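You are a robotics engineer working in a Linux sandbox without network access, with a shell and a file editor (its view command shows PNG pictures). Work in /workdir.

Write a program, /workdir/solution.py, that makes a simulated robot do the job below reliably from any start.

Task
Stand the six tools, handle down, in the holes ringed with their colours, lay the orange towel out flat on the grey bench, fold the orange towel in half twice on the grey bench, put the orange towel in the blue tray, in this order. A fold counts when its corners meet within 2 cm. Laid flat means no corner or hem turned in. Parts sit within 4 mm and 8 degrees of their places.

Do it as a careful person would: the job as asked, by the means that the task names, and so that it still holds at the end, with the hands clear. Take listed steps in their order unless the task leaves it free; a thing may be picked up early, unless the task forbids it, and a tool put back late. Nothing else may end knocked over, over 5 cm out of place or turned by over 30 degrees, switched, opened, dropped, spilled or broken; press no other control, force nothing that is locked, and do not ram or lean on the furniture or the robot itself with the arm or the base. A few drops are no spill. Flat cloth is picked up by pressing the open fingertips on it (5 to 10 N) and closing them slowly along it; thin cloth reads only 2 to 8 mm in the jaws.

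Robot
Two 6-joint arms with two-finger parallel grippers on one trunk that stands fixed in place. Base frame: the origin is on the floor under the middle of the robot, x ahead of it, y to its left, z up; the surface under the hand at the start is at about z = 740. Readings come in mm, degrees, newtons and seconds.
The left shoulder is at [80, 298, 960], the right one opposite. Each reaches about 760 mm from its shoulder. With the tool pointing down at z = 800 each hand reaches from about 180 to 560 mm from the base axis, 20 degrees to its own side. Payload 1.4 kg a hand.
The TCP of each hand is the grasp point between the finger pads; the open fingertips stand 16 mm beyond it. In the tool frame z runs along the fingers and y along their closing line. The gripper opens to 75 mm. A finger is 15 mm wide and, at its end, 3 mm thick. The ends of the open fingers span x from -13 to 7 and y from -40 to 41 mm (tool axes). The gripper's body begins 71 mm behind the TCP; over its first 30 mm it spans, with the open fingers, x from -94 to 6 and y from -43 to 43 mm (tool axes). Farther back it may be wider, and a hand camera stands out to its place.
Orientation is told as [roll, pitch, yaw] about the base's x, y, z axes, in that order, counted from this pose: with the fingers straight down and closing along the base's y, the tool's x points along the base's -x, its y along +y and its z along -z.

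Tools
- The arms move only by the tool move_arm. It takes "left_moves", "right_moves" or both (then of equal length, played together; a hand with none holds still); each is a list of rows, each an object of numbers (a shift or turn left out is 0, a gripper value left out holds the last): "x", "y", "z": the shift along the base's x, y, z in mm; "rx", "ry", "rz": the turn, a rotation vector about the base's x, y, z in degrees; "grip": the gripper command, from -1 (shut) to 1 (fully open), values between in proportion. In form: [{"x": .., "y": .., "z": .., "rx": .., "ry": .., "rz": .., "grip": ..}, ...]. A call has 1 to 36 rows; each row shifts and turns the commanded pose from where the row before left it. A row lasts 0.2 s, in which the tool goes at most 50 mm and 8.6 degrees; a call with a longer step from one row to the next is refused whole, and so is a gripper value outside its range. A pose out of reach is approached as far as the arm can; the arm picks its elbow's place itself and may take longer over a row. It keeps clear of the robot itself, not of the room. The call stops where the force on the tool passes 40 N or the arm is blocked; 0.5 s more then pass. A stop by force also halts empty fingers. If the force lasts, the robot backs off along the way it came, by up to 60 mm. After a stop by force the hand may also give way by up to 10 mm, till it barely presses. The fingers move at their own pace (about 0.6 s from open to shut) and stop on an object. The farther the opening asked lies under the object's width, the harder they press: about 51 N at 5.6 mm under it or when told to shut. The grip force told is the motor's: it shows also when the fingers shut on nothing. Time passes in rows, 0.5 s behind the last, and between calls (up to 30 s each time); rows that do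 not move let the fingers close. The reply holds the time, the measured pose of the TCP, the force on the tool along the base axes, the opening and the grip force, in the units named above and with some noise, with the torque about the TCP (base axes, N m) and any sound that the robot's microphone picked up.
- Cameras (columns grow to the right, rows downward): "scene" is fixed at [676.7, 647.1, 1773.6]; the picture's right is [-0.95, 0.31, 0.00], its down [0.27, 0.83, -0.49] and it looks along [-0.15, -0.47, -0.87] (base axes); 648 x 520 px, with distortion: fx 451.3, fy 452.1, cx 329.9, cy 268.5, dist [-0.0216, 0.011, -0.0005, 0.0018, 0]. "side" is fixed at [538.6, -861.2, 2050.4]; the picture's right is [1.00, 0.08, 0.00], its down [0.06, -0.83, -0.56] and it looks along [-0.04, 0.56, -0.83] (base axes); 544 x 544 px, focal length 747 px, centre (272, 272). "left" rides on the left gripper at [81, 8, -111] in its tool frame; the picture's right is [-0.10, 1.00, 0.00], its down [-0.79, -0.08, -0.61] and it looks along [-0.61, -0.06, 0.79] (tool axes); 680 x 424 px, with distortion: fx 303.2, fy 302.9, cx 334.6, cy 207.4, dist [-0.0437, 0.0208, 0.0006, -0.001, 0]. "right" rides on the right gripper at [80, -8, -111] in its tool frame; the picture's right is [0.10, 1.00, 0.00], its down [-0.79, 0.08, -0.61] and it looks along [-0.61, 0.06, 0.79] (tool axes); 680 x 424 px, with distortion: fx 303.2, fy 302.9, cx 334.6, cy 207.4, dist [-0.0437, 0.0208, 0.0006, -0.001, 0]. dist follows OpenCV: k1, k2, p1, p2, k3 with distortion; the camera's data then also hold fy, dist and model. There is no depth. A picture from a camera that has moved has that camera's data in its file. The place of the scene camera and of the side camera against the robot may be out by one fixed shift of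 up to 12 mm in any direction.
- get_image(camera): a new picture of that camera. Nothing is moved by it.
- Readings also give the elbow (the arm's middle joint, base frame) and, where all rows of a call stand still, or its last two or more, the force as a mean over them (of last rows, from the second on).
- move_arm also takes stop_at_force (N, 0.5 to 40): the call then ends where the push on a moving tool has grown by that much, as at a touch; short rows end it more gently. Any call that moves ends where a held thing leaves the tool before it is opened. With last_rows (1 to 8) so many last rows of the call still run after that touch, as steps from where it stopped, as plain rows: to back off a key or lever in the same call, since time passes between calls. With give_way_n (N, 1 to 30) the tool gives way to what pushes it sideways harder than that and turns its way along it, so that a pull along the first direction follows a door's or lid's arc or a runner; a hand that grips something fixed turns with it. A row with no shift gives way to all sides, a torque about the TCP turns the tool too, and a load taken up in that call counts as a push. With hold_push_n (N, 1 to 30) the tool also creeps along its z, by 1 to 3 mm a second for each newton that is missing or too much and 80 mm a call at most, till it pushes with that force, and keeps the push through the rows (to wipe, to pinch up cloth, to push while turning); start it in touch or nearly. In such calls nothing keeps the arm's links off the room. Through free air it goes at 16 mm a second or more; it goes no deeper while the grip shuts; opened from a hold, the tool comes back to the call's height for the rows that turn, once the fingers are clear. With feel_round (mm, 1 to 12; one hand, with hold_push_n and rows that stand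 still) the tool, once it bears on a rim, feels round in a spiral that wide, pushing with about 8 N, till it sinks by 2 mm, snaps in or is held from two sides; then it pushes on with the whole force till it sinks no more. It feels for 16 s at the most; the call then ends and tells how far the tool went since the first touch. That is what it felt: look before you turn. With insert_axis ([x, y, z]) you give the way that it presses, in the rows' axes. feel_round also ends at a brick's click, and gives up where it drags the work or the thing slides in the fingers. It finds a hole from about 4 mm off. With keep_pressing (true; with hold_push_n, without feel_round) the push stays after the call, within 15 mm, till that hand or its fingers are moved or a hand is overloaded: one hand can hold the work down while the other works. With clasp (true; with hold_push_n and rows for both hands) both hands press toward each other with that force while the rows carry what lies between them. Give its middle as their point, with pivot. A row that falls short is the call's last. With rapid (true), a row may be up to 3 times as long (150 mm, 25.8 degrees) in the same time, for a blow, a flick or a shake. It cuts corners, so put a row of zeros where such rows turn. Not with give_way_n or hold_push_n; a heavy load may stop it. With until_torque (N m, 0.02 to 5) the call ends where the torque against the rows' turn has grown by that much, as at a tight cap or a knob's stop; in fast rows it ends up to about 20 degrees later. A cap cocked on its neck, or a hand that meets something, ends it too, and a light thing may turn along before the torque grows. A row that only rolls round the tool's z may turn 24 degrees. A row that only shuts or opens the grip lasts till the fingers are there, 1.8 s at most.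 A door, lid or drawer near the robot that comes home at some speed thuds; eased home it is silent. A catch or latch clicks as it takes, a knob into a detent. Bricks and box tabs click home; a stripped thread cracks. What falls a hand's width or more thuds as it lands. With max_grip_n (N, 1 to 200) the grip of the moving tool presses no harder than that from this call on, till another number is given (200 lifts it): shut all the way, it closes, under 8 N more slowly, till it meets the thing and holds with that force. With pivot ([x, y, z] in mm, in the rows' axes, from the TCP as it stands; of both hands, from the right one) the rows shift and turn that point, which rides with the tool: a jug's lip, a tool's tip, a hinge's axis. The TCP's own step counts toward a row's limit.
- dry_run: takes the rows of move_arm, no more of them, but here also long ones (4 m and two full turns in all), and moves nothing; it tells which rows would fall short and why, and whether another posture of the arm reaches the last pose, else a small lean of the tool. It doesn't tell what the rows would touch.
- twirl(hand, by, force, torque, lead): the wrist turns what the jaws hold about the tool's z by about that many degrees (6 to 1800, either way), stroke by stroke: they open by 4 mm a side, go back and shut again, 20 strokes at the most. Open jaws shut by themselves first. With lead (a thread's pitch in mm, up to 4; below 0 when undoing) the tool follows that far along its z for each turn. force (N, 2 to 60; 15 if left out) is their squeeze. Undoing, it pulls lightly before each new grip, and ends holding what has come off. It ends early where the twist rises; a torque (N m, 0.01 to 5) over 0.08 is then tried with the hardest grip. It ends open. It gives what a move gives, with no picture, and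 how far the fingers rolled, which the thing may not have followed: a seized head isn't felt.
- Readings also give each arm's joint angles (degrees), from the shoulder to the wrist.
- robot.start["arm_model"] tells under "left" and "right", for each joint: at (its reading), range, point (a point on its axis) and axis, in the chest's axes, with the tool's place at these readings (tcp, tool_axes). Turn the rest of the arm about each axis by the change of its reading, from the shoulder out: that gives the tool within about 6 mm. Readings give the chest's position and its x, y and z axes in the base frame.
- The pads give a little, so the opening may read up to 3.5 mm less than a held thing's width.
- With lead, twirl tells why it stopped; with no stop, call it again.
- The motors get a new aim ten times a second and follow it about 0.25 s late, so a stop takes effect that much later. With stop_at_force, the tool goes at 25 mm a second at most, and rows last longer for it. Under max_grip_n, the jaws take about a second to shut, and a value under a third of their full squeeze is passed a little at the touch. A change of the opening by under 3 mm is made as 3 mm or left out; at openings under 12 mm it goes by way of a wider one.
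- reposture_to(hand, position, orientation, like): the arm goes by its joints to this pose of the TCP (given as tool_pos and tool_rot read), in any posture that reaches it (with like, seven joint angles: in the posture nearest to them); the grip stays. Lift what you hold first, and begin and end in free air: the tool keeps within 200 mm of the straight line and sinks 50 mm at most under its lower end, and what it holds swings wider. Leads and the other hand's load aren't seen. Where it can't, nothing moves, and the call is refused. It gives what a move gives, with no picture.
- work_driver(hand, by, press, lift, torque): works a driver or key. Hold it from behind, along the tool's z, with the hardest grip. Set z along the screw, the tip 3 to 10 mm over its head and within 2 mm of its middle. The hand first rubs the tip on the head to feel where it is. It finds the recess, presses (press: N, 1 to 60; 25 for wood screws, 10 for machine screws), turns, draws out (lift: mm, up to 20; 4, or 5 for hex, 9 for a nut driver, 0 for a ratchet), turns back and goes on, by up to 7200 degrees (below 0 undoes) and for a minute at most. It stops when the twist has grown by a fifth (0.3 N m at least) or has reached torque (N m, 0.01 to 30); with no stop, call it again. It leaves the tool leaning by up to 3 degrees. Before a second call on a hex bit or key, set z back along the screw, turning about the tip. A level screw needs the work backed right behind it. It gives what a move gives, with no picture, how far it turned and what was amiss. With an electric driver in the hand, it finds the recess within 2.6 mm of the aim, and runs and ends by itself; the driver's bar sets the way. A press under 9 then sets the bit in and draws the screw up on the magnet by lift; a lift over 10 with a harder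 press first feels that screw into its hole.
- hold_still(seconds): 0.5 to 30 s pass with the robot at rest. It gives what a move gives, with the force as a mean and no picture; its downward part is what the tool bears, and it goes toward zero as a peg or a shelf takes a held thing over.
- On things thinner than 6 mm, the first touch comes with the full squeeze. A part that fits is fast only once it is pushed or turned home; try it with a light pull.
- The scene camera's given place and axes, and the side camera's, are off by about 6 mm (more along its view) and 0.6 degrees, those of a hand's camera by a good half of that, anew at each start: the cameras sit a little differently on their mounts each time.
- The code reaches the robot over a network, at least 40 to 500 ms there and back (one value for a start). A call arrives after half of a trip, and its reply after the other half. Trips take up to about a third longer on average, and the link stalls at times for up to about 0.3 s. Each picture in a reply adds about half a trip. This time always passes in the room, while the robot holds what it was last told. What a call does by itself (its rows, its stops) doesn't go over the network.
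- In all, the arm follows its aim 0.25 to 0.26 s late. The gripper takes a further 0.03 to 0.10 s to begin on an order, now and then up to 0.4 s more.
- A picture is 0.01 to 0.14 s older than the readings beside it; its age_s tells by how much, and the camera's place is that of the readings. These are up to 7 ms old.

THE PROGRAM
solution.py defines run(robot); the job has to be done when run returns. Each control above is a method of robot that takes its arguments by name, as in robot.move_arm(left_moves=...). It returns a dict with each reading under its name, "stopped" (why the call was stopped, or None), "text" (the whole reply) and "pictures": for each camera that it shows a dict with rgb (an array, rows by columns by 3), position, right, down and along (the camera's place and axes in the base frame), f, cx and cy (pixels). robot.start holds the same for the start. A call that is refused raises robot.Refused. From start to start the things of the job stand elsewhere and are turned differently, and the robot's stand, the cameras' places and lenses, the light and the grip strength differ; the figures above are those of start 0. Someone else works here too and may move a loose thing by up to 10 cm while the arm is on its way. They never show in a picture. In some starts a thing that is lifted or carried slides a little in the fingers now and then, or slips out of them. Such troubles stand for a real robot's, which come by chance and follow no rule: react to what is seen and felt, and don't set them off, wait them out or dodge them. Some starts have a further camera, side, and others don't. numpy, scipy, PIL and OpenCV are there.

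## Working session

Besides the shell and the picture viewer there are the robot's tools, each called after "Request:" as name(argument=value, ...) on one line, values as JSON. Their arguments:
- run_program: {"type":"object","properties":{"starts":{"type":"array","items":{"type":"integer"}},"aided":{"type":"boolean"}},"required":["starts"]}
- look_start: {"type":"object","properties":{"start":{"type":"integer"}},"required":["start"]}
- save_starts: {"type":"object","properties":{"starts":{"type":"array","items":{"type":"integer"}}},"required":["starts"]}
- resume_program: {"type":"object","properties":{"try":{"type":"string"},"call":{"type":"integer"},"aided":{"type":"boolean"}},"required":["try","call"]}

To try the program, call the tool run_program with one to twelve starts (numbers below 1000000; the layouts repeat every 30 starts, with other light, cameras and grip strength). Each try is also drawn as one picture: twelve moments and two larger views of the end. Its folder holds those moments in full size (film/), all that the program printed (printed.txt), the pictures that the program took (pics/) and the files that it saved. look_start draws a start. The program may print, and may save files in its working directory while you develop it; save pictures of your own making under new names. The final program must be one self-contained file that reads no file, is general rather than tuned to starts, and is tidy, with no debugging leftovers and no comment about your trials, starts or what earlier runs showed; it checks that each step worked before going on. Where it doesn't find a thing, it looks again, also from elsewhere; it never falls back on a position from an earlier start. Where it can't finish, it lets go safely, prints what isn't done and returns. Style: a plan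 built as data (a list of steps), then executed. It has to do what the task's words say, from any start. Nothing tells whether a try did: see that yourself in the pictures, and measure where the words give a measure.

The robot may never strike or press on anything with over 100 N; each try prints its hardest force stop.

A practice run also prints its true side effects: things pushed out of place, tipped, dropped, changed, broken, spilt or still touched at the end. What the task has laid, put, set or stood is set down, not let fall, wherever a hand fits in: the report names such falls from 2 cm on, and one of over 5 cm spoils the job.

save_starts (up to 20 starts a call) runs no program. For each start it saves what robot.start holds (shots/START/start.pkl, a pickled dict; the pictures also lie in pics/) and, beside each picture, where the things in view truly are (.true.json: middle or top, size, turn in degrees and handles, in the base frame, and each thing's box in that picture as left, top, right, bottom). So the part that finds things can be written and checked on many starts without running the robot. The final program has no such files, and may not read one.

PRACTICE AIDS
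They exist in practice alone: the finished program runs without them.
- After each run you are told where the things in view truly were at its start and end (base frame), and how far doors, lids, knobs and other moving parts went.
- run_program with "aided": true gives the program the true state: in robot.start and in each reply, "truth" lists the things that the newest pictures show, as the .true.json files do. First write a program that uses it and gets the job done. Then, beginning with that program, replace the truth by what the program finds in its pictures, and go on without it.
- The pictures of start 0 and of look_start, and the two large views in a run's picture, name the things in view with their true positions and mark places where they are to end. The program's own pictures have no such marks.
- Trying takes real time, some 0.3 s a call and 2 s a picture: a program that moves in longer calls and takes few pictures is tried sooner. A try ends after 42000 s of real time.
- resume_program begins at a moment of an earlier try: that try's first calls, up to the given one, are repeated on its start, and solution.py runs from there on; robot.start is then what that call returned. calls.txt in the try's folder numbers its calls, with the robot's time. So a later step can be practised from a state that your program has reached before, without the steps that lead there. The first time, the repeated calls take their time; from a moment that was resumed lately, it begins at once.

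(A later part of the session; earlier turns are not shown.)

```bash
cd /workdir/runs; for s in 0 1 2 3 4 5; do echo "=== $s"; grep -v "carry\|travel\|survey\|anchor\|  low\|   tray\|workplace\|checkpoint\|wall\|  shut" 049_start$s/log.txt | cut -c1-215 | grep "STEP\|DONE\|TROUBLE\|  hem\|trail\|slab" | cut -c1-190; done
```

```text
=== 0
  66.7 #29 STEP 
  66.7 #29 STEP lay the towel flat
 138.5 #64   trail [ 296.8 -183.7  963.8] [544.  70. 740.] -154.24 0.19 348.01 | [[498,94,743],[511,-136,762],[298,-186,962],[419,-121,749]] 0.32
 224.5 #98   slab [[215, 72], [282, -213], [677, -148], [606, 139]] [400. 294. 397. 297.] 0.94 lack [4.6 6.5 7.3 0.7] creased 1948.0 | [[222,76,743],[279,-184,749],[671,-144,743],[607,145,74
 224.5 #98 NOT DONE lay the towel flat open 0.95 top 764.0 pairs [266. 500. 391. 394. 465. 296.] by height [[0, 0, 743], [449, -220, 743], [385, 69, 746], [57, -260, 749]] tray ([523.0, -360
 224.5 #98 STEP lay the towel flat
 265.6 #116   trail [ 295.5 -185.3  959.9] [596.  30. 740.] -128.37 0.15 369.6 | [[599,34,743],[442,-133,749],[291,-182,952],[356,-185,745]] 0.36
 356.0 #152   slab [[252, 94], [267, -200], [678, -212], [671, 84]] [411. 296. 419. 297.] 0.9 lack [13.9 26.8  7.5  0.7] creased 1176.0 | [[269,99,743],[276,-175,752],[672,-206,743],[673,89,
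 356.0 #152 NOT DONE lay the towel flat open 0.99 top 768.0 pairs [274. 505. 404. 397. 477. 295.] by height [[0, 0, 743], [403, -305, 743], [404, -10, 751], [7, -274, 752]] tray ([523.0, -36
 356.0 #152 STEP lay the towel flat
 361.3 #157   hem [676.  82. 740.] [ 666. -212.  740.] 294.17 [-48.8 -34.6] 0.05 0.14 81.37
 428.9 #184   slab [[279, 94], [265, -200], [662, -209], [667, 86]] [397. 296. 389. 296.] 0.99 lack [3.8 2.  4.6 3.5] creased 252.0 | [[654,88,743],[642,-205,743],[268,-191,753],[276,89,744]
 428.9 #184 NOT DONE lay the towel flat open 0.95 top 755.0 pairs [293. 476. 378. 374. 469. 280.] by height [[0, 0, 743], [-12, -293, 743], [-378, 1, 744], [-386, -279, 753]] tray ([523.0, -
=== 1
  58.5 #29 STEP 
  58.5 #29 STEP lay the towel flat
 120.3 #63   trail [ 292.  -221.   959.9] [622. -10. 740.] -163.05 0.08 391.31 | [[630,-4,743],[454,-114,743],[302,-221,967],[369,-247,747]] 0.45
 196.4 #96   slab [[236, 22], [198, -191], [562, -314], [657, -141]] [384. 217. 452. 197.] 0.63 lack [11.1 23.3 40.9 41.8] creased 13108.0 | [[251,20,743],[293,-149,749],[589,-271,743],[620,
 196.4 #96 NOT DONE lay the towel flat open 0.63 top 788.0 pairs [174. 446. 400. 320. 327. 140.] by height [[0, 0, 743], [338, -291, 743], [42, -169, 749], [369, -154, 749]] tray ([511.0, -3
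 196.4 #96 STEP lay the towel flat
 253.5 #119   trail [ 296.2 -218.8  961.7] [584. -14. 740.] -139.02 0.12 353.21 | [[419,-101,743],[585,-1,748],[299,-194,743],[305,-227,962]] 0.43
 332.6 #154   slab [[292, 28], [207, -151], [472, -413], [586, -283]] [373. 199. 428. 173.] 0.51 lack [  4.2  53.4 104.9  19.4] creased 10304.0 | [[255,-198,743],[298,29,754],[342,-220,743],
 332.6 #154 NOT DONE lay the towel flat open 0.42 top 786.0 pairs [231.  90. 315. 253. 385. 226.] by height [[0, 0, 743], [87, -22, 743], [311, -49, 743], [43, 227, 754]] tray ([511.0, -394.
 332.6 #154 STEP lay the towel flat
 378.2 #176   trail [ 293.1 -220.4  961.2] [ 500. -112.  740.] -142.43 0.4 231.69 | [[490,-148,751],[471,-139,743],[331,-104,757],[263,-216,962]] 0.27
 419.8 #198   trail [ 546.2  -41.8 1173.4] [ 898. -210.  740.] 140.08 0.09 191.71 | [[556,38,1169],[502,48,1040],[597,-28,756],[573,-93,793]] 0.13
 419.8 #198 TROUBLE the left hand cannot get at the towel | [[556,38,1169],[502,48,1040],[597,-28,756],[573,-93,793]] 0.13
 430.7 #206 NOT DONE lay the towel flat open 0.25 top 819.0 pairs [172. 100. 216. 183. 232. 117.] by height [[0, 0, 742], [-1, 100, 743], [-170, 69, 743], [-27, -114, 743]] tray ([511.0, -39
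=== 2
  56.6 #29 STEP 
  56.6 #29 STEP lay the towel flat
  92.5 #47   trail [ 272.2 -170.7  957.6] [530.  58. 740.] -123.5 0.3 342.41 | [[551,19,743],[342,-69,743],[244,-175,963],[306,-175,747]] 0.3
 165.7 #83   slab [[244, 137], [113, -99], [465, -322], [611, -56]] [417. 270. 415. 304.] 0.81 lack [ 1.2 16.6 32.2  3.6] creased 2472.0 | [[252,139,743],[315,-97,743],[430,-235,743],[607,-6
 165.7 #83 NOT DONE lay the towel flat open 0.79 top 767.0 pairs [244. 414. 410. 180. 294. 244.] by height [[0, 0, 743], [63, -236, 743], [178, -374, 743], [355, -206, 743]] tray ([507.0, -4
 165.7 #83 STEP lay the towel flat
 206.7 #104   trail [ 278.5 -168.7  960.3] [532.  14. 740.] -167.02 0.24 312.42 | [[404,-92,743],[448,68,757],[242,-210,802],[254,-183,956]] 0.31
 280.7 #136   slab [[228, 90], [263, -293], [506, -245], [452, 141]] [248. 386. 229. 391.] 0.72 lack [14.2 89.3 16.9  0.5] creased 19164.0 | [[448,134,743],[212,8,755],[398,-225,750],[491,-2
 280.7 #136 NOT DONE lay the towel flat open 0.67 top 777.0 pairs [268. 362. 361. 298. 363.  93.] by height [[0, 0, 743], [-50, -359, 750], [43, -358, 751], [-236, -126, 755]] tray ([507.0, 
 280.7 #136 STEP lay the towel flat
 292.6 #143 TROUBLE the towel has moved | [[448,134,743],[212,8,755],[398,-225,750],[491,-224,751]] 0.67
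 297.7 #148 NOT DONE lay the towel flat open 0.67 top 777.0 pairs [268. 362. 361. 298. 363.  93.] by height [[0, 0, 743], [-50, -359, 750], [43, -358, 751], [-236, -126, 755]] tray ([507.0, 
 297.7 #148 STEP lay the towel flat
 309.2 #155 TROUBLE the towel has moved | [[448,134,743],[212,8,755],[398,-225,750],[491,-224,751]] 0.67
 314.1 #160 NOT DONE lay the towel flat open 0.67 top 777.0 pairs [268. 362. 361. 298. 363.  93.] by height [[0, 0, 743], [-50, -359, 750], [43, -358, 751], [-236, -126, 755]] tray ([507.0, 
 314.1 #160 STEP lay the towel flat
 325.1 #167 TROUBLE the towel has moved | [[448,134,743],[212,8,755],[398,-225,750],[491,-224,751]] 0.67
 329.6 #172 NOT DONE lay the towel flat open 0.67 top 777.0 pairs [268. 362. 361. 298. 363.  93.] by height [[0, 0, 743], [-50, -359, 750], [43, -358, 751], [-236, -126, 755]] tray ([507.0, 
 329.6 #172 STEP lay the towel flat
 340.8 #179 TROUBLE the towel has moved | [[448,134,743],[212,8,755],[398,-225,750],[491,-224,751]] 0.67
 345.1 #184 NOT DONE lay the towel flat open 0.67 top 777.0 pairs [268. 362. 361. 298. 363.  93.] by height [[0, 0, 743], [-50, -359, 750], [43, -358, 751], [-236, -126, 755]] tray ([507.0, 
 345.1 #184 STEP lay the towel flat
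 356.4 #191 TROUBLE the towel has moved | [[448,134,743],[212,8,755],[398,-225,750],[491,-224,751]] 0.67
 360.9 #196 NOT DONE lay the towel flat open 0.67 top 777.0 pairs [268. 362. 361. 298. 363.  93.] by height [[0, 0, 743], [-50, -359, 750], [43, -358, 751], [-236, -126, 755]] tray ([507.0, 
 360.9 #196 STEP lay the towel flat
 372.3 #203 TROUBLE the towel has moved | [[448,134,743],[212,8,755],[398,-225,750],[491,-224,751]] 0.67
 376.8 #208 NOT DONE lay the towel flat open 0.67 top 777.0 pairs [268. 362. 361. 298. 363.  93.] by height [[0, 0, 743], [-50, -359, 750], [43, -358, 751], [-236, -126, 755]] tray ([507.0, 
 376.8 #208 STEP lay the towel flat
 388.1 #215 TROUBLE the towel has moved | [[448,134,743],[212,8,755],[398,-225,750],[491,-224,751]] 0.67
 392.6 #220 NOT DONE lay the towel flat open 0.67 top 777.0 pairs [268. 362. 361. 298. 363.  93.] by height [[0, 0, 743], [-50, -359, 750], [43, -358, 751], [-236, -126, 755]] tray ([507.0, 
=== 3
  64.2 #29 STEP 
  64.2 #29 STEP lay the towel flat
 102.7 #47   trail [ 276.4 -193.9  962.5] [522.  76. 740.] -120.32 0.12 355.96 | [[531,78,743],[483,-97,743],[283,-197,972],[305,-156,744]] 0.38
 183.9 #80   slab [[296, 115], [133, -63], [389, -288], [538, -198]] [341. 242. 397. 174.] 0.48 lack [28.3  0.7 27.1 10.6] creased 24000.0 | [[256,58,743],[339,-126,743],[539,-196,743],[458,
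 183.9 #80 NOT DONE lay the towel flat open 0.4 top 789.0 pairs [202. 380. 237. 212. 133. 153.] by height [[0, 0, 743], [83, -184, 743], [283, -254, 743], [202, -124, 743]] tray ([564.0, -37
 183.9 #80 STEP lay the towel flat
 229.0 #101   trail [ 277.8 -193.9  958.5] [594.  42. 740.] -152.41 0.1 394.32 | [[603,43,743],[408,-71,743],[282,-193,960],[323,-198,746]] 0.49
 316.1 #136   slab [[245, 44], [224, -204], [633, -237], [622, -14]] [411. 250. 382. 223.] 0.7 lack [ 5.7 47.8 16.9 36.2] creased 5924.0 | [[258,45,743],[282,-178,749],[552,-246,743],[641,-6
 316.1 #136 NOT DONE lay the towel flat open 0.7 top 779.0 pairs [224. 414. 399. 278. 376. 200.] by height [[0, 0, 743], [294, -291, 743], [383, -112, 743], [24, -223, 749]] tray ([564.0, -3
 316.1 #136 STEP lay the towel flat
 359.7 #156   trail [ 276.5 -195.2  960.2] [464.  -4. 740.] -136.54 0.2 263.26 | [[511,-110,743],[401,-6,751],[222,-144,971],[239,-231,801]] 0.36
 410.9 #178   trail [ 274.  -197.3  959.1] [502. -84. 740.] -168.37 0.14 251.71 | [[457,-181,743],[493,-86,743],[310,-92,768],[258,-188,900]] 0.28
 463.2 #201   trail [ 279.5 -193.2  959.3] [396. -20. 740.] -124.87 0.11 194.79 | [[279,-259,747],[412,-36,750],[403,-79,750],[293,-169,878]] 0.24
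 515.1 #223   trail [ 280.  -194.8  959.7] [432. -12. 740.] -147.09 0.13 229.35 | [[317,-220,970],[318,-168,755],[442,-11,745],[443,-151,743]] 0.26
 530.1 #231 TROUBLE the towel does not hang out | [[341,-202,760],[309,-176,743],[442,-11,746],[436,-167,743]] 0.29
 534.9 #236 NOT DONE lay the towel flat open 0.29 top 817.0 pairs [ 41. 216. 101. 212. 127. 156.] by height [[0, 0, 743], [127, 9, 743], [133, 165, 746], [32, -26, 760]] tray ([564.0, -375.0
=== 4
  64.7 #29 STEP 
  64.7 #29 STEP lay the towel flat
 105.2 #49   trail [ 294.  -133.5  959.7] [584. 102. 740.] -153.9 0.08 372.69 | [[598,100,743],[446,-49,743],[303,-139,958],[364,34,757]] 0.43
 188.3 #84   slab [[255, 129], [202, -82], [596, -305], [623, -37]] [452. 219. 404. 269.] 0.72 lack [ 11.5  26.7 115.5   8.6] creased 11716.0 | [[271,120,743],[331,-60,743],[620,-191,743],[6
 188.3 #84 NOT DONE lay the towel flat open 0.72 top 768.0 pairs [190. 467. 407. 317. 305. 131.] by height [[0, 0, 743], [60, -180, 743], [349, -311, 743], [365, -181, 746]] tray ([431.0, -3
 188.3 #84 STEP lay the towel flat
 230.1 #104   trail [ 294.3 -131.1  958.7] [608.  52. 740.] -138.91 0.12 362.04 | [[619,52,743],[424,-56,742],[297,-129,955],[350,-150,745]] 0.36
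 320.8 #140   slab [[263, 139], [253, -151], [665, -184], [675, 108]] [413. 291. 413. 294.] 0.87 lack [ 6.8 30.5  7.5  0.8] creased 1020.0 | [[285,141,743],[307,-132,743],[669,-186,743],[686
 320.8 #140 NOT DONE lay the towel flat open 0.98 top 773.0 pairs [274. 504. 403. 366. 448. 292.] by height [[0, 0, 743], [22, -273, 743], [384, -327, 743], [401, -35, 746]] tray ([431.0, -3
 320.8 #140 STEP lay the towel flat
 325.5 #145   hem [676. 106. 740.] [ 662. -178.  740.] 284.34 [-48.6 -44.6] 0.11 0.12 17.2
 389.8 #173   slab [[281, 145], [270, -141], [682, -141], [657, 150]] [412. 288. 376. 294.] 0.88 lack [7.4 8.5 5.8 4.5] creased 124.0 | [[649,146,743],[692,-145,743],[284,-137,757],[296,139,
 389.8 #173 NOT DONE lay the towel flat open 0.95 top 760.0 pairs [294. 462. 353. 408. 487. 276.] by height [[0, 0, 743], [43, -291, 743], [-353, -7, 756], [-365, -283, 757]] tray ([431.0, -
 389.8 #173 STEP lay the towel flat
 394.5 #178   hem [664. 142. 740.] [ 684. -136.  740.] 278.72 [-56.5 -48. ] 0.14 0.06 35.2
 457.6 #206   slab [[293, 150], [281, -141], [648, -159], [653, 136]] [368. 292. 361. 296.] 0.97 lack [6.3 1.8 7.2 2.6] creased 5080.0 | [[348,141,749],[340,-148,749],[653,-161,743],[665,131
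 457.6 #206 NOT DONE lay the towel flat open 0.89 top 761.0 pairs [289. 429. 317. 313. 428. 292.] by height [[0, 0, 743], [-12, -292, 743], [-325, -279, 749], [-317, 10, 749]] tray ([431.0, 
=== 5
  61.5 #29 STEP 
  61.5 #29 STEP lay the towel flat
 127.6 #64   trail [ 278.5 -196.6  960.9] [550.  34. 740.] -171.99 0.23 354.65 | [[509,76,743],[474,-131,769],[281,-191,962],[385,-126,748]] 0.31
 211.6 #99   slab [[200, 352], [258, -206], [672, -104], [485, 418]] [426. 562. 292. 556.] 0.88 lack [ 1.  11.1 10.9 64.5] creased 6760.0 | [[228,103,743],[268,-188,753],[667,-82,744],[487,7
 211.6 #99 NOT DONE lay the towel flat open 0.86 top 782.0 pairs [294. 476. 260. 413. 345. 241.] by height [[0, 0, 743], [259, -25, 743], [439, -185, 744], [40, -291, 753]] tray ([384.0, -36
 211.6 #99 STEP lay the towel flat
 216.0 #104   hem [228.  88. 740.] [ 264. -196.  740.] 286.27 [55.7 45.3] 0.16 0.13 10.89
 278.2 #130   slab [[252, 86], [253, -210], [670, -214], [668, 85]] [417. 297. 417. 300.] 0.89 lack [10.3  4.2  2.5  0.8] creased 20.0 | [[256,86,743],[262,-198,753],[670,-197,745],[665,99,7
 278.2 #130 DONE lay the towel flat open 1.0 top 753.0 pairs [284. 501. 409. 408. 501. 296.] by height [[0, 0, 743], [409, 13, 743], [414, -283, 745], [6, -284, 753]] tray ([384.0, -361.0, 7
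 278.2 #130 STEP fold the towel in half
 331.9 #152   slab [[276, 35], [270, -173], [572, -181], [581, 27]] [302. 209. 305. 209.] 0.82 lack [ 9.   2.2  0.6 14.9] creased 132.0 | [[290,41,756],[580,24,748],[572,39,745],[278,42,743]
 331.9 #152 DONE fold the towel in half open 0.51 top 759.0 pairs [290. 282.  12.  17. 303. 294.] by height [[0, 0, 743], [294, -3, 745], [302, -18, 748], [12, -1, 756]] tray ([384.0, -361.0
 331.9 #152 STEP fold the towel in half again
 366.2 #172   slab [[309, 24], [326, -180], [474, -176], [463, 34]] [147. 206. 155. 211.] 0.89 lack [ 1.2  1.1  3.5 12.5] creased 76.0 | [[465,33,753],[467,30,748],[457,43,743],[443,26,766]]
 366.2 #172 DONE fold the towel in half again open 0.27 top 786.0 pairs [ 4. 13. 23. 16. 24. 22.] by height [[0, 0, 743], [10, -13, 748], [8, -10, 753], [-14, -17, 766]] tray ([384.0, -361.0
 366.2 #172 STEP put the towel in the tray
 400.5 #194 NOT DONE put the towel in the tray open 0.26 top 789.0 pairs [ 6. 12. 20. 16. 21. 12.] by height [[0, 0, 750], [-1, 6, 756], [-12, 10, 764], [-21, 2, 770]] tray ([384.0, -361.0, 
```

```bash
cd /workdir; python3 dev/pick.py 049 after:0 left 4 0.6 && cp dev/m.png dev/m1.png; python3 dev/pick.py 049 after:1 left 4 0.6 && cp dev/m.png dev/m2.png
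```

```text
(no output)
```

View /workdir/dev/m1.png

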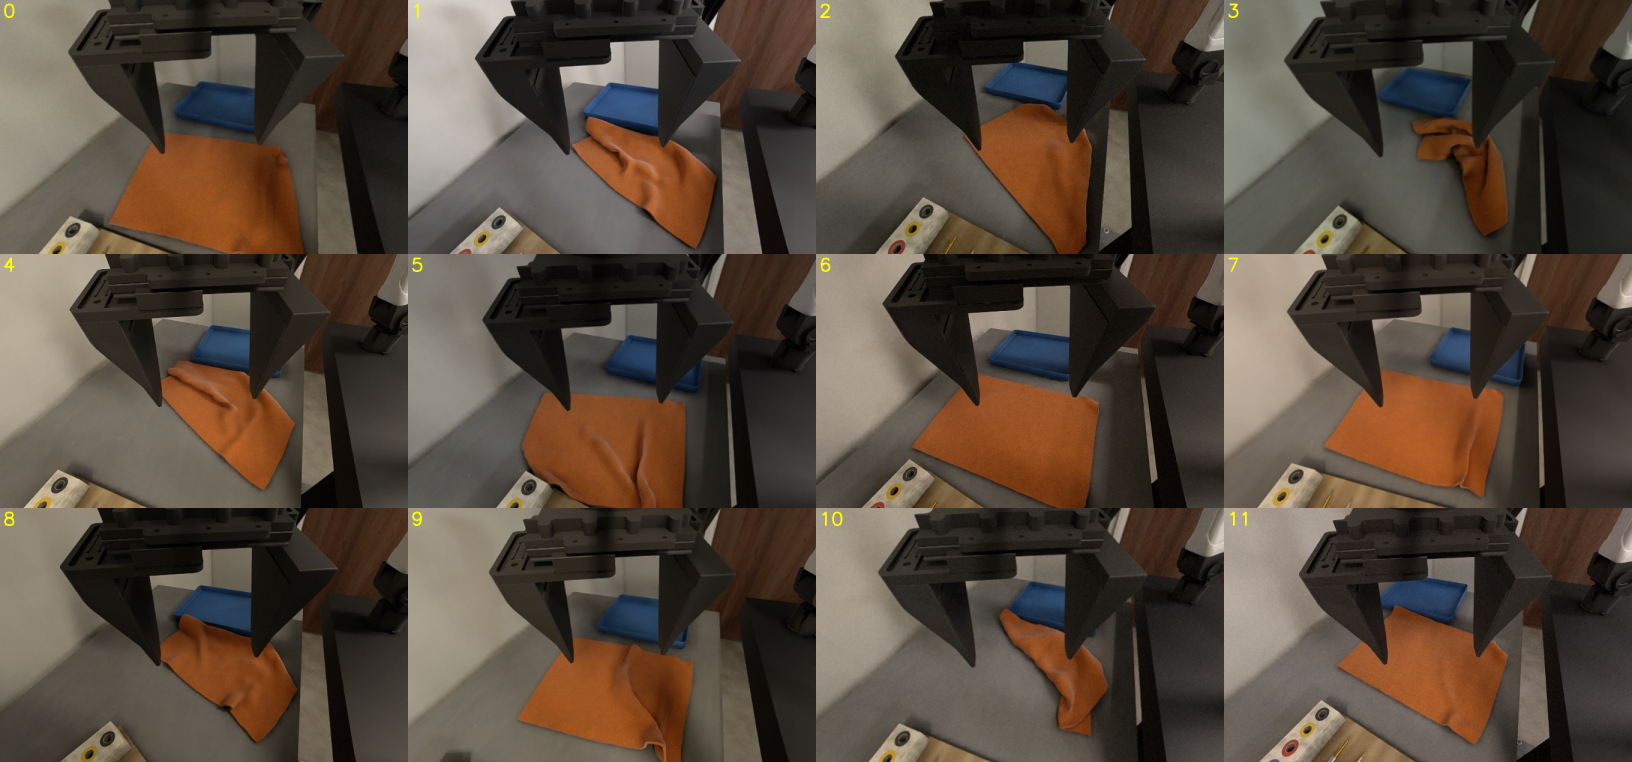

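View /workdir/dev/m2.png

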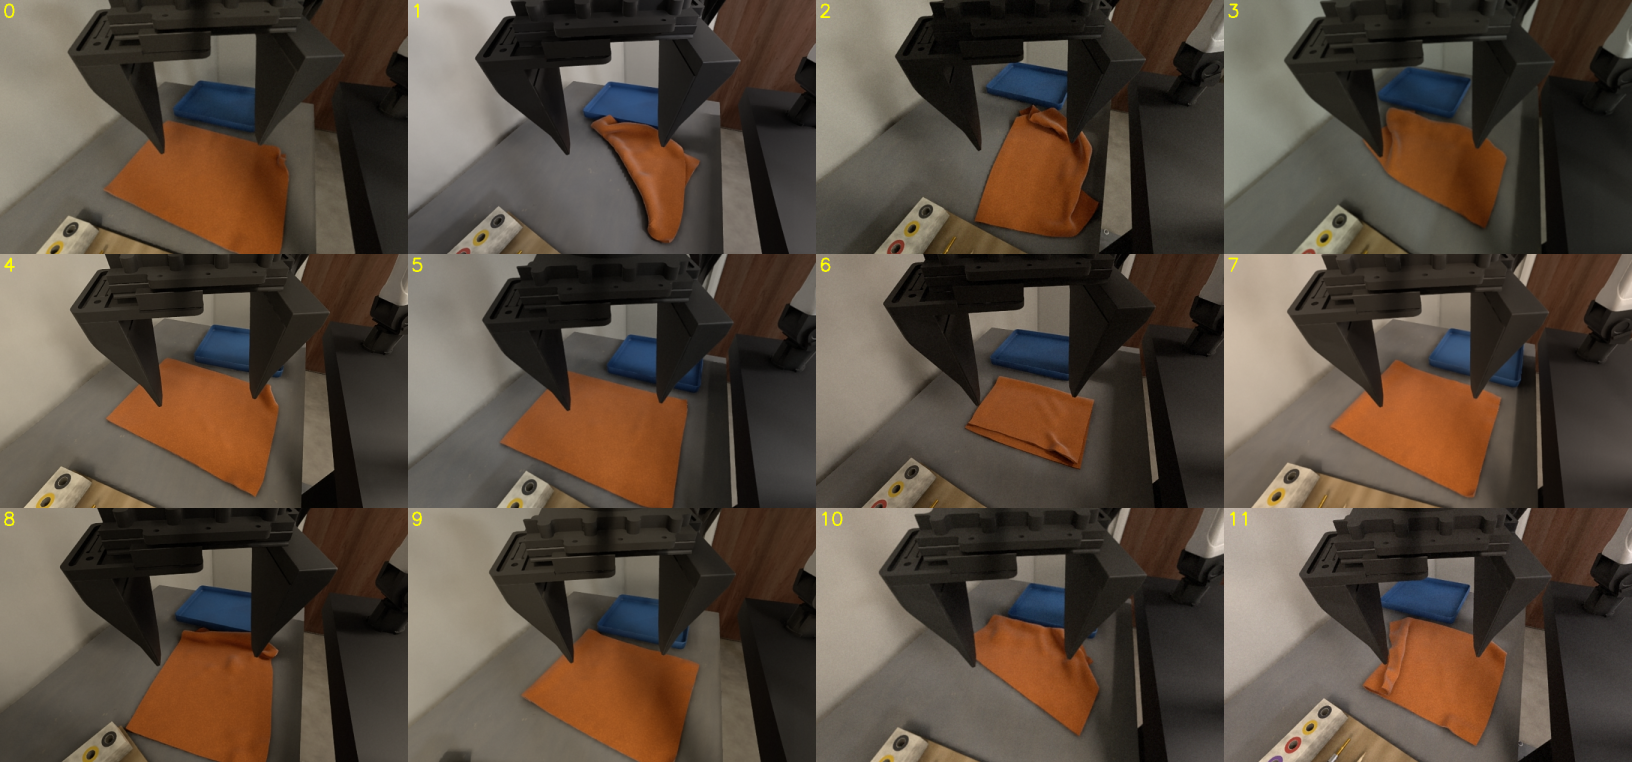

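```bash
cd /workdir/dev; diff src_048/74_flatten.py src/74_flatten.py | head -120
```

```text
6c6
< DIAGONAL_HEADING = 120.0
---
> DIAGONAL_HEADING, DIAGONAL_SPAN = 120.0, 400.0
12,18c12,15
<     rig, cells = scene.rig, footprint.plan.xy[footprint.covered]
<     if len(cells) < 300:
<         raise Failure('the towel is not in view')
<     middle = at_height(cells.mean(0), BENCH)
<     ends = [at_height(cells[(cells @ along(a)[:2]).argmax()], BENCH) for a in range(0, 360, 45)]
<     tips = footprint.tips() + [Tip(end, heading(middle - end), 0.8) for end in ends]
<     options = [(tip_pose(scene, arm, tip, ())[0] + 250 * tip.flaw - 0.5 * length(tip.point - middle) + 90 * (arm is rig.left), arm, tip)
---
>     rig = scene.rig
>     tips = [footprint.end_toward(a) for a in range(0, 360, 45)] + footprint.tips()
>     middle = at_height(footprint.cells.mean(0), BENCH)
>     options = [(tip_pose(scene, arm, tip, ())[0] + 400 * tip.flaw - 0.6 * length(tip.point - middle) + 90 * (arm is rig.left), arm, tip)
39c36
<     """Ends with opposite corners in the two hands; returns how far apart the hands may go."""
---
>     """Ends with opposite corners in the two hands."""
45c42
<         if arm is rig.right and distance > 240:
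---
>         if arm is rig.right and distance > 295:
48c45
<             return min(400 + 0.75 * (distance - 320), 400)
---
>             return
54c51
< def take_edge(scene, span):
---
> def take_edge(scene):
60c57
<         return {arm: [(np.array([90, -40, height]) + s * ahead + arm.side * (span - slack) / 2 * across, DIAGONAL_HEADING - 90 - 90 * arm.side)
---
>         return {arm: [(np.array([90, -40, height]) + s * ahead + arm.side * (DIAGONAL_SPAN - slack) / 2 * across, DIAGONAL_HEADING - 90 - 90 * arm.side)
65c62
<     draw(scene, both((20, 230, 5), (165, 120, 60)), speed=90)
---
>     draw(scene, both(*VAR.get('ramp', ((20, 230, 5), (165, 120, 60)))), speed=90)
68,70c65,66
<     expected = origin + [60, 10, 0]
<     R = hand_axes(75, 0)
<     travel(scene, {rig.right: free_pose(scene, rig.right, expected + [25, -40, 130], R, TIP_OPENING, rig.left.pose)}, {rig.right: TIP_OPENING}, rest=4)
---
>     expected = origin + [55, 50, 0]
>     travel(scene, {rig.right: free_pose(scene, rig.right, expected + [30, -70, 130], hand_axes(75), TIP_OPENING, rig.left.pose)}, {rig.right: TIP_OPENING}, rest=4)
73,78c69,96
<     tips = towel_footprint(views).tips()
<     LOG('  tips', [(t.point[:2].astype(int).tolist(), int(t.inward), round(float(t.flaw), 2)) for t in tips], 'expected', expected, CORNERS())
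<     tips = [tip for tip in tips if length(tip.point - expected) < 90 and abs(wrap(tip.inward - heading(ahead))) < 70]
<     if not tips:
<         raise Failure('no free corner shows')
<     take_tip(scene, rig.right, min(tips, key=lambda tip: length(tip.point - expected)), [(origin + [450, -115, 0], 10), (origin + [35, -115, 0], 45)])
---
>     footprint = towel_footprint(views)
>     tip = footprint.end_toward(DIAGONAL_HEADING + 85, expected)
>     LOG('  end', *tip, CORNERS())
>     take_tip(scene, rig.right, tip, [(origin + [450, -115, 0], 10), (origin + [35, -115, 0], 45)])
> 
> 
> def clean_hem(scene, footprint):
>     """The left and the right tip of a short hem that lies free and in reach, the farther one if there are two; or None."""
>     rig, found = scene.rig, []
>     tips = [tip for tip in footprint.tips() if tip.flaw < 0.2]
>     for left in tips:
>         for right in tips:
>             span, run = length(left.point - right.point), heading(right.point - left.point)
>             angles = wrap(np.array([left.inward - run, run + 180 - right.inward]))
>             if 262 < span < 315 and abs(wrap(run + 90)) < 50 and abs(angles - 45 * np.sign(angles[0])).max() < 25:
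>                 cost = max(tip_pose(scene, rig.left, left, ())[0], tip_pose(scene, rig.right, right, ())[0])
>                 LOG('  hem', left.point, right.point, span, angles, left.flaw, right.flaw, cost)
>                 found += [(left.flaw + right.flaw + 0.1 * np.sign(angles[0]), left, right)] * bool(cost < 150)
>     return min(found, key=lambda hem: hem[0])[1:] if found and footprint.area > 0.55 * TOWEL_LENGTH * TOWEL_WIDTH else None
> 
> 
> def take_corners(scene, tips):
>     """Takes both corners of a hem. If it is the far one, the towel will be laid down on its other face."""
>     origin = at_height(scene.workplace, BENCH)
>     for arm, tip in zip(scene.rig.arms.values(), tips):
>         over = 180 * (abs(tip.inward) > 90)
>         take_tip(scene, arm, tip, [(origin + [x, 115 * arm.side, 0], over - inward * arm.side) for x, inward in ((450, 20), (35, 45))])
>         scene.holds[arm] = rz(over) @ scene.holds[arm]
88c106,107
<     draw(scene, both((120, 200, 8, 50), (250, 380, 3, 30), (417, 415, 0, 20)), rest=6)
---
>     behind = 417 + EDGE_INSET + scene.workplace[0] - np.mean([tips_of(arm.pose)[0] for arm in arms])
>     draw(scene, both((400 - 0.7 * behind, 200, 8, 25), (410 - 0.4 * behind, 380, 3, 20), (417, 415, 0, 20)), rest=6)
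90,91c109
<     DUMP('edge', [look(scene, 'scene')])
<     draw(scene, both((345, 350, 0, 20), (32, 35, 0, 40), (0, 10, 0, 45)), speed=110, rest=2)
---
>     draw(scene, both((420, 392, 0, 20), (345, 353, 0, 20), (32, 35, 0, 40), (0, 10, 0, 45)), speed=110, rest=2)
98c116,122
<     take_edge(scene, take_diagonal(scene, make_room(scene)))
---
>     views = make_room(scene)
>     hem = clean_hem(scene, towel_footprint(views))
>     if hem:
>         take_corners(scene, hem)
>     else:
>         take_diagonal(scene, views)
>         take_edge(scene)
```

```bash
cd /workdir/runs; for s in 0 1 2 3 4 5 6 7 8 9 10 11; do echo "=== $s"; grep "diagonal\|  end\|  edge\|tip right\|tip left\|trail" 049_start$s/log.txt | head -7 | tail -6| cut -c1-215; done
```

```text
=== 0
 138.5 #64   trail [ 296.8 -183.7  963.8] [544.  70. 740.] -154.24 0.19 348.01 | [[498,94,743],[511,-136,762],[298,-186,962],[419,-121,749]] 0.32
 144.5 #66   tip left [544.  70. 740.] -154.24 6.4 -64.24 seen [546.  66. 740.] -161.19 0.12 | [[498,94,743],[511,-136,762],[298,-186,961],[419,-121,749]] 0.32
 161.5 #72   diagonal 3.5 2.3 | [[184,70,1019],[278,-30,768],[442,-261,1029],[370,-94,812]] 0.22
 176.3 #80   end [306. -28. 740.] 25.51 0.8 | [[362,136,862],[299,-33,750],[588,-208,747],[470,-31,742]] 0.45
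 184.7 #82   tip right [306. -28. 740.] 25.51 0.0 -64.49 seen [302. -32. 740.] 28.56 0.11 | [[363,136,862],[299,-33,750],[588,-208,747],[470,-31,742]] 0.45
 205.1 #89   edge 3.2 4.6 | [[668,43,1131],[704,-159,1151],[734,-154,796],[729,134,843]] 0.11
=== 1
 120.3 #63   trail [ 292.  -221.   959.9] [622. -10. 740.] -163.05 0.08 391.31 | [[630,-4,743],[454,-114,743],[302,-221,967],[369,-247,747]] 0.45
 125.4 #65   tip left [622. -10. 740.] -163.05 33.18 -63.05 seen [620.  -6. 740.] -162.41 0.16 | [[630,-4,743],[454,-114,743],[302,-221,967],[369,-247,747]] 0.45
 140.9 #71   diagonal 3.1 3.1 | [[242,42,1024],[294,-27,806],[447,-292,1037],[399,-192,779]] 0.31
 153.8 #79   end [342. -52. 740.] 26.23 0.8 | [[419,105,856],[379,11,743],[616,-255,747],[436,-177,743]] 0.46
 160.8 #81   tip right [342. -52. 740.] 26.23 0.0 -63.77 seen [ 440. -224.  740.] 78.94 0.17 | [[420,105,856],[379,11,743],[616,-255,747],[436,-177,743]] 0.46
 178.1 #87   edge 3.1 7.8 | [[712,16,1151],[716,-137,1145],[795,-272,892],[729,-146,820]] 0.18
=== 2
  92.5 #47   trail [ 272.2 -170.7  957.6] [530.  58. 740.] -123.5 0.3 342.41 | [[551,19,743],[342,-69,743],[244,-175,963],[306,-175,747]] 0.3
  97.2 #49   tip left [530.  58. 740.] -123.5 6.4 -33.5 seen [526.  60. 740.] -119.42 0.28 | [[551,19,743],[342,-69,743],[244,-175,963],[306,-175,747]] 0.3
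 113.2 #56   diagonal 3.9 3.1 | [[253,108,1019],[241,-3,843],[422,-272,1035],[365,-150,784]] 0.2
 126.1 #64   end [376. -40. 740.] 4.93 0.8 | [[431,165,851],[322,40,753],[566,-195,743],[373,-149,746]] 0.37
 129.2 #66   tip right [376. -40. 740.] 4.93 3.73 94.93 seen | [[431,165,851],[322,40,753],[566,-195,743],[373,-149,746]] 0.37
 147.5 #74   edge 3.9 4.3 | [[709,97,1134],[643,-129,1033],[637,-200,946],[707,-103,811]] 0.2
=== 3
 102.7 #47   trail [ 276.4 -193.9  962.5] [522.  76. 740.] -120.32 0.12 355.96 | [[531,78,743],[483,-97,743],[283,-197,972],[305,-156,744]] 0.38
 108.4 #49   tip left [522.  76. 740.] -120.32 6.4 -30.32 seen [524.  76. 740.] -121.05 0.07 | [[531,78,743],[483,-97,743],[283,-197,972],[305,-156,744]] 0.38
 124.8 #55   diagonal 3.8 2.4 | [[228,64,1027],[306,2,805],[426,-270,1042],[400,-169,779]] 0.34
 138.6 #63   end [374. -50. 740.] 13.22 0.8 | [[400,130,857],[346,12,750],[612,-172,745],[404,-158,745]] 0.32
 147.1 #65   tip right [374. -50. 740.] 13.22 0.0 -76.78 seen [ 400. -156.  740.] 44.12 0.25 | [[401,130,857],[346,12,750],[612,-172,745],[404,-158,745]] 0.32
 165.2 #71   edge 3.6 8.0 | [[697,46,1153],[671,-106,1034],[784,-208,983],[735,-171,941]] 0.17
=== 4
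 105.2 #49   trail [ 294.  -133.5  959.7] [584. 102. 740.] -153.9 0.08 372.69 | [[598,100,743],[446,-49,743],[303,-139,958],[364,34,757]] 0.43
 111.0 #51   tip left [584. 102. 740.] -153.9 8.8 -63.9 seen [586. 104. 740.] -153.83 0.06 | [[598,100,743],[446,-49,743],[303,-140,958],[364,34,757]] 0.43
 127.4 #57   diagonal 4.1 3.1 | [[248,128,1027],[312,47,792],[447,-217,1028],[266,-53,920]] 0.28
 141.1 #65   end [350.  34. 740.] 24.99 0.8 | [[423,188,859],[412,92,743],[613,-184,757],[407,22,753]] 0.45
 148.8 #67   tip right [350.  34. 740.] 24.99 0.85 -65.01 seen [550.  -2. 740.] 148.06 0.26 | [[424,188,859],[412,91,743],[613,-184,757],[407,22,753]] 0.45
 169.7 #75   edge 4.1 7.0 | [[716,97,1149],[731,-70,1119],[756,-180,883],[746,-52,807]] 0.18
=== 5
 127.6 #64   trail [ 278.5 -196.6  960.9] [550.  34. 740.] -171.99 0.23 354.65 | [[509,76,743],[474,-131,769],[281,-191,962],[385,-126,748]] 0.31
 133.1 #66   tip left [550.  34. 740.] -171.99 33.2 -101.99 seen [540.  12. 740.] 167.03 0.43 | [[509,76,743],[474,-131,769],[281,-191,961],[385,-126,748]] 0.31
 152.7 #73   diagonal 4.3 2.4 | [[176,37,1016],[286,-7,778],[425,-263,1032],[351,-74,834]] 0.19
 166.4 #81   end [314. -14. 740.] 24.17 0.8 | [[347,110,841],[304,-13,749],[574,-173,743],[455,-15,743]] 0.44
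 174.0 #83   tip right [314. -14. 740.] 24.17 0.0 -65.83 seen [304. -22. 740.] 26.51 0.08 | [[348,110,841],[304,-13,749],[574,-173,743],[455,-15,743]] 0.44
 193.0 #90   edge 4.1 3.1 | [[673,19,1117],[685,-165,1161],[741,-77,769],[616,88,879]] 0.14
=== 6
  89.7 #46   trail [ 293.5 -136.6  960.4] [530. 146. 740.] -100.37 0.1 355.83 | [[532,147,743],[492,-44,743],[292,-140,963],[340,-94,745]] 0.37
  94.1 #48   tip left [530. 146. 740.] -100.37 3.2 -10.37 seen [534. 146. 740.] -103.03 0.08 | [[532,147,743],[492,-44,743],[292,-141,963],[340,-94,745]] 0.37
 110.1 #55   diagonal 4.2 3.1 | [[236,126,1029],[307,53,795],[436,-215,1034],[390,-100,777]] 0.32
 122.9 #63   end [298.  26. 740.] 22.36 0.8 | [[407,188,859],[289,23,743],[559,-195,760],[399,-93,745]] 0.46
 129.7 #65   tip right [298.  26. 740.] 22.36 3.89 -67.64 seen [292.  24. 740.] 20.04 0.09 | [[408,189,859],[289,23,743],[559,-195,760],[399,-93,745]] 0.46
 147.6 #72   edge 4.2 3.6 | [[709,110,1153],[709,-109,1151],[742,-148,779],[718,144,780]] 0.12
=== 7
 123.7 #64   trail [ 274.5 -176.2  961.1] [556.  46. 740.] 171.75 0.24 358.05 | [[525,99,743],[464,-128,743],[278,-182,970],[398,-235,745]] 0.37
 129.0 #66   tip left [556.  46. 740.] 171.75 22.5 -88.25 seen [552.  64. 740.] -167.4 0.34 | [[525,99,743],[464,-128,743],[278,-183,970],[398,-235,745]] 0.37
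 147.8 #74   diagonal 3.6 3.0 | [[182,76,1020],[279,-8,767],[422,-256,1040],[435,-63,825]] 0.31
 161.2 #82   end [296.  -4. 740.] 23.6 0.8 | [[360,130,846],[291,-11,749],[549,-219,743],[622,7,746]] 0.53
 168.5 #84   tip right [296.  -4. 740.] 23.6 0.0 -66.4 seen [288.  -8. 740.] 24.03 0.08 | [[362,130,845],[291,-11,749],[549,-219,743],[622,7,746]] 0.53
 187.6 #91   edge 3.2 4.2 | [[670,37,1126],[684,-159,1149],[722,-157,786],[722,134,820]] 0.12
=== 8
 124.8 #63   trail [ 276.7 -229.   961.3] [526. -24. 740.] -156.44 0.08 321.78 | [[529,-19,743],[369,-175,743],[271,-238,959],[412,-161,757]] 0.35
 130.0 #65   tip left [526. -24. 740.] -156.44 9.82 -66.44 seen [524. -22. 740.] -154.49 0.12 | [[529,-19,743],[369,-175,743],[271,-239,959],[412,-161,757]] 0.36
 146.7 #72   diagonal 2.9 2.6 | [[222,32,1024],[328,-70,791],[431,-318,1025],[352,-68,935]] 0.32
 159.9 #80   end [352. -72. 740.] 22.9 0.8 | [[394,95,857],[420,-21,743],[616,-249,744],[506,17,760]] 0.53
 167.8 #82   tip right [352. -72. 740.] 22.9 0.0 -67.1 seen | [[395,95,857],[420,-21,743],[616,-249,744],[506,17,760]] 0.53
 185.2 #88   edge 2.9 5.2 | [[691,10,1158],[695,-184,1069],[677,-264,865],[726,-105,821]] 0.2
=== 9
 121.8 #65   trail [ 294.5 -218.5  960.2] [532.  12. 740.] -166.86 0.11 326.78 | [[505,38,743],[450,-231,743],[294,-222,953],[390,-150,748]] 0.32
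 126.5 #67   tip left [532.  12. 740.] -166.86 8.8 -76.86 seen [534.  18. 740.] -160.78 0.16 | [[505,38,743],[450,-231,743],[294,-223,953],[390,-150,748]] 0.32
 140.0 #72   diagonal 4.4 3.2 | [[208,38,1014],[315,-56,792],[431,-317,1023],[376,-149,794]] 0.24
 153.0 #80   end [354. -50. 740.] 35.53 0.8 | [[380,101,842],[349,-47,750],[568,-265,743],[398,-138,743]] 0.38
 159.7 #82   tip right [354. -50. 740.] 35.53 0.0 -54.47 seen [342. -50. 740.] 28.91 0.11 | [[381,101,842],[349,-47,750],[568,-265,743],[398,-138,743]] 0.38
 178.2 #89   edge 4.0 4.6 | [[703,-7,1134],[705,-182,1154],[761,-199,799],[708,70,849]] 0.14
=== 10
 114.0 #61   trail [ 287.5 -119.3  961. ] [614.  38. 740.] -160.18 0.09 357.7 | [[570,47,743],[404,13,743],[280,-124,971],[383,-130,748]] 0.35
 119.2 #63   tip left [614.  38. 740.] -160.18 15.2 -70.18 seen [632.  -4. 740.] 170.9 0.35 | [[570,47,743],[404,13,743],[279,-124,971],[383,-130,748]] 0.36
 137.1 #71   diagonal 2.4 3.2 | [[238,206,978],[244,96,869],[432,-193,1045],[441,-82,775]] 0.31
 149.9 #79   end [348.  78. 740.] 21.36 0.8 | [[381,262,819],[330,139,743],[590,-144,758],[490,-72,743]] 0.43
 158.0 #81   tip right [348.  78. 740.] 21.36 8.33 -68.64 seen [518.  56. 740.] 144.22 0.24 | [[383,263,820],[330,139,743],[590,-144,758],[490,-72,743]] 0.43
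 176.3 #88   edge 2.4 8.3 | [[700,102,1093],[685,-46,1101],[686,-170,888],[683,-90,967]] 0.19
=== 11
 112.7 #60   trail [ 289.5 -168.1  956.2] [582.  94. 740.] -134.25 0.04 389.9 | [[583,78,743],[431,-109,743],[277,-181,965],[332,-190,747]] 0.41
 117.4 #62   tip left [582.  94. 740.] -134.25 8.8 -44.25 seen [584.  92. 740.] -138.31 0.06 | [[583,78,743],[431,-109,743],[277,-182,965],[332,-190,747]] 0.41
 134.2 #70   diagonal 3.6 3.1 | [[235,89,1027],[254,-3,800],[420,-259,1043],[426,-132,783]] 0.3
 147.1 #78   end [302.   6. 740.] 28.51 0.8 | [[410,147,859],[299,12,743],[595,-172,749],[486,-126,743]] 0.35
 153.8 #80   tip right [302.   6. 740.] 28.51 0.0 -61.49 seen [ 216. -202.  740.] -130.65 0.03 | [[411,147,859],[299,12,743],[595,-172,749],[486,-126,743]] 0.35
 170.7 #86   edge 3.1 4.7 | [[703,53,1151],[692,-152,1146],[706,-254,814],[738,28,776]] 0.14
```

```bash
cd /workdir; python3 dev/pick.py 049 tips:0 right 4 0.6
```

```text
(no output)
```

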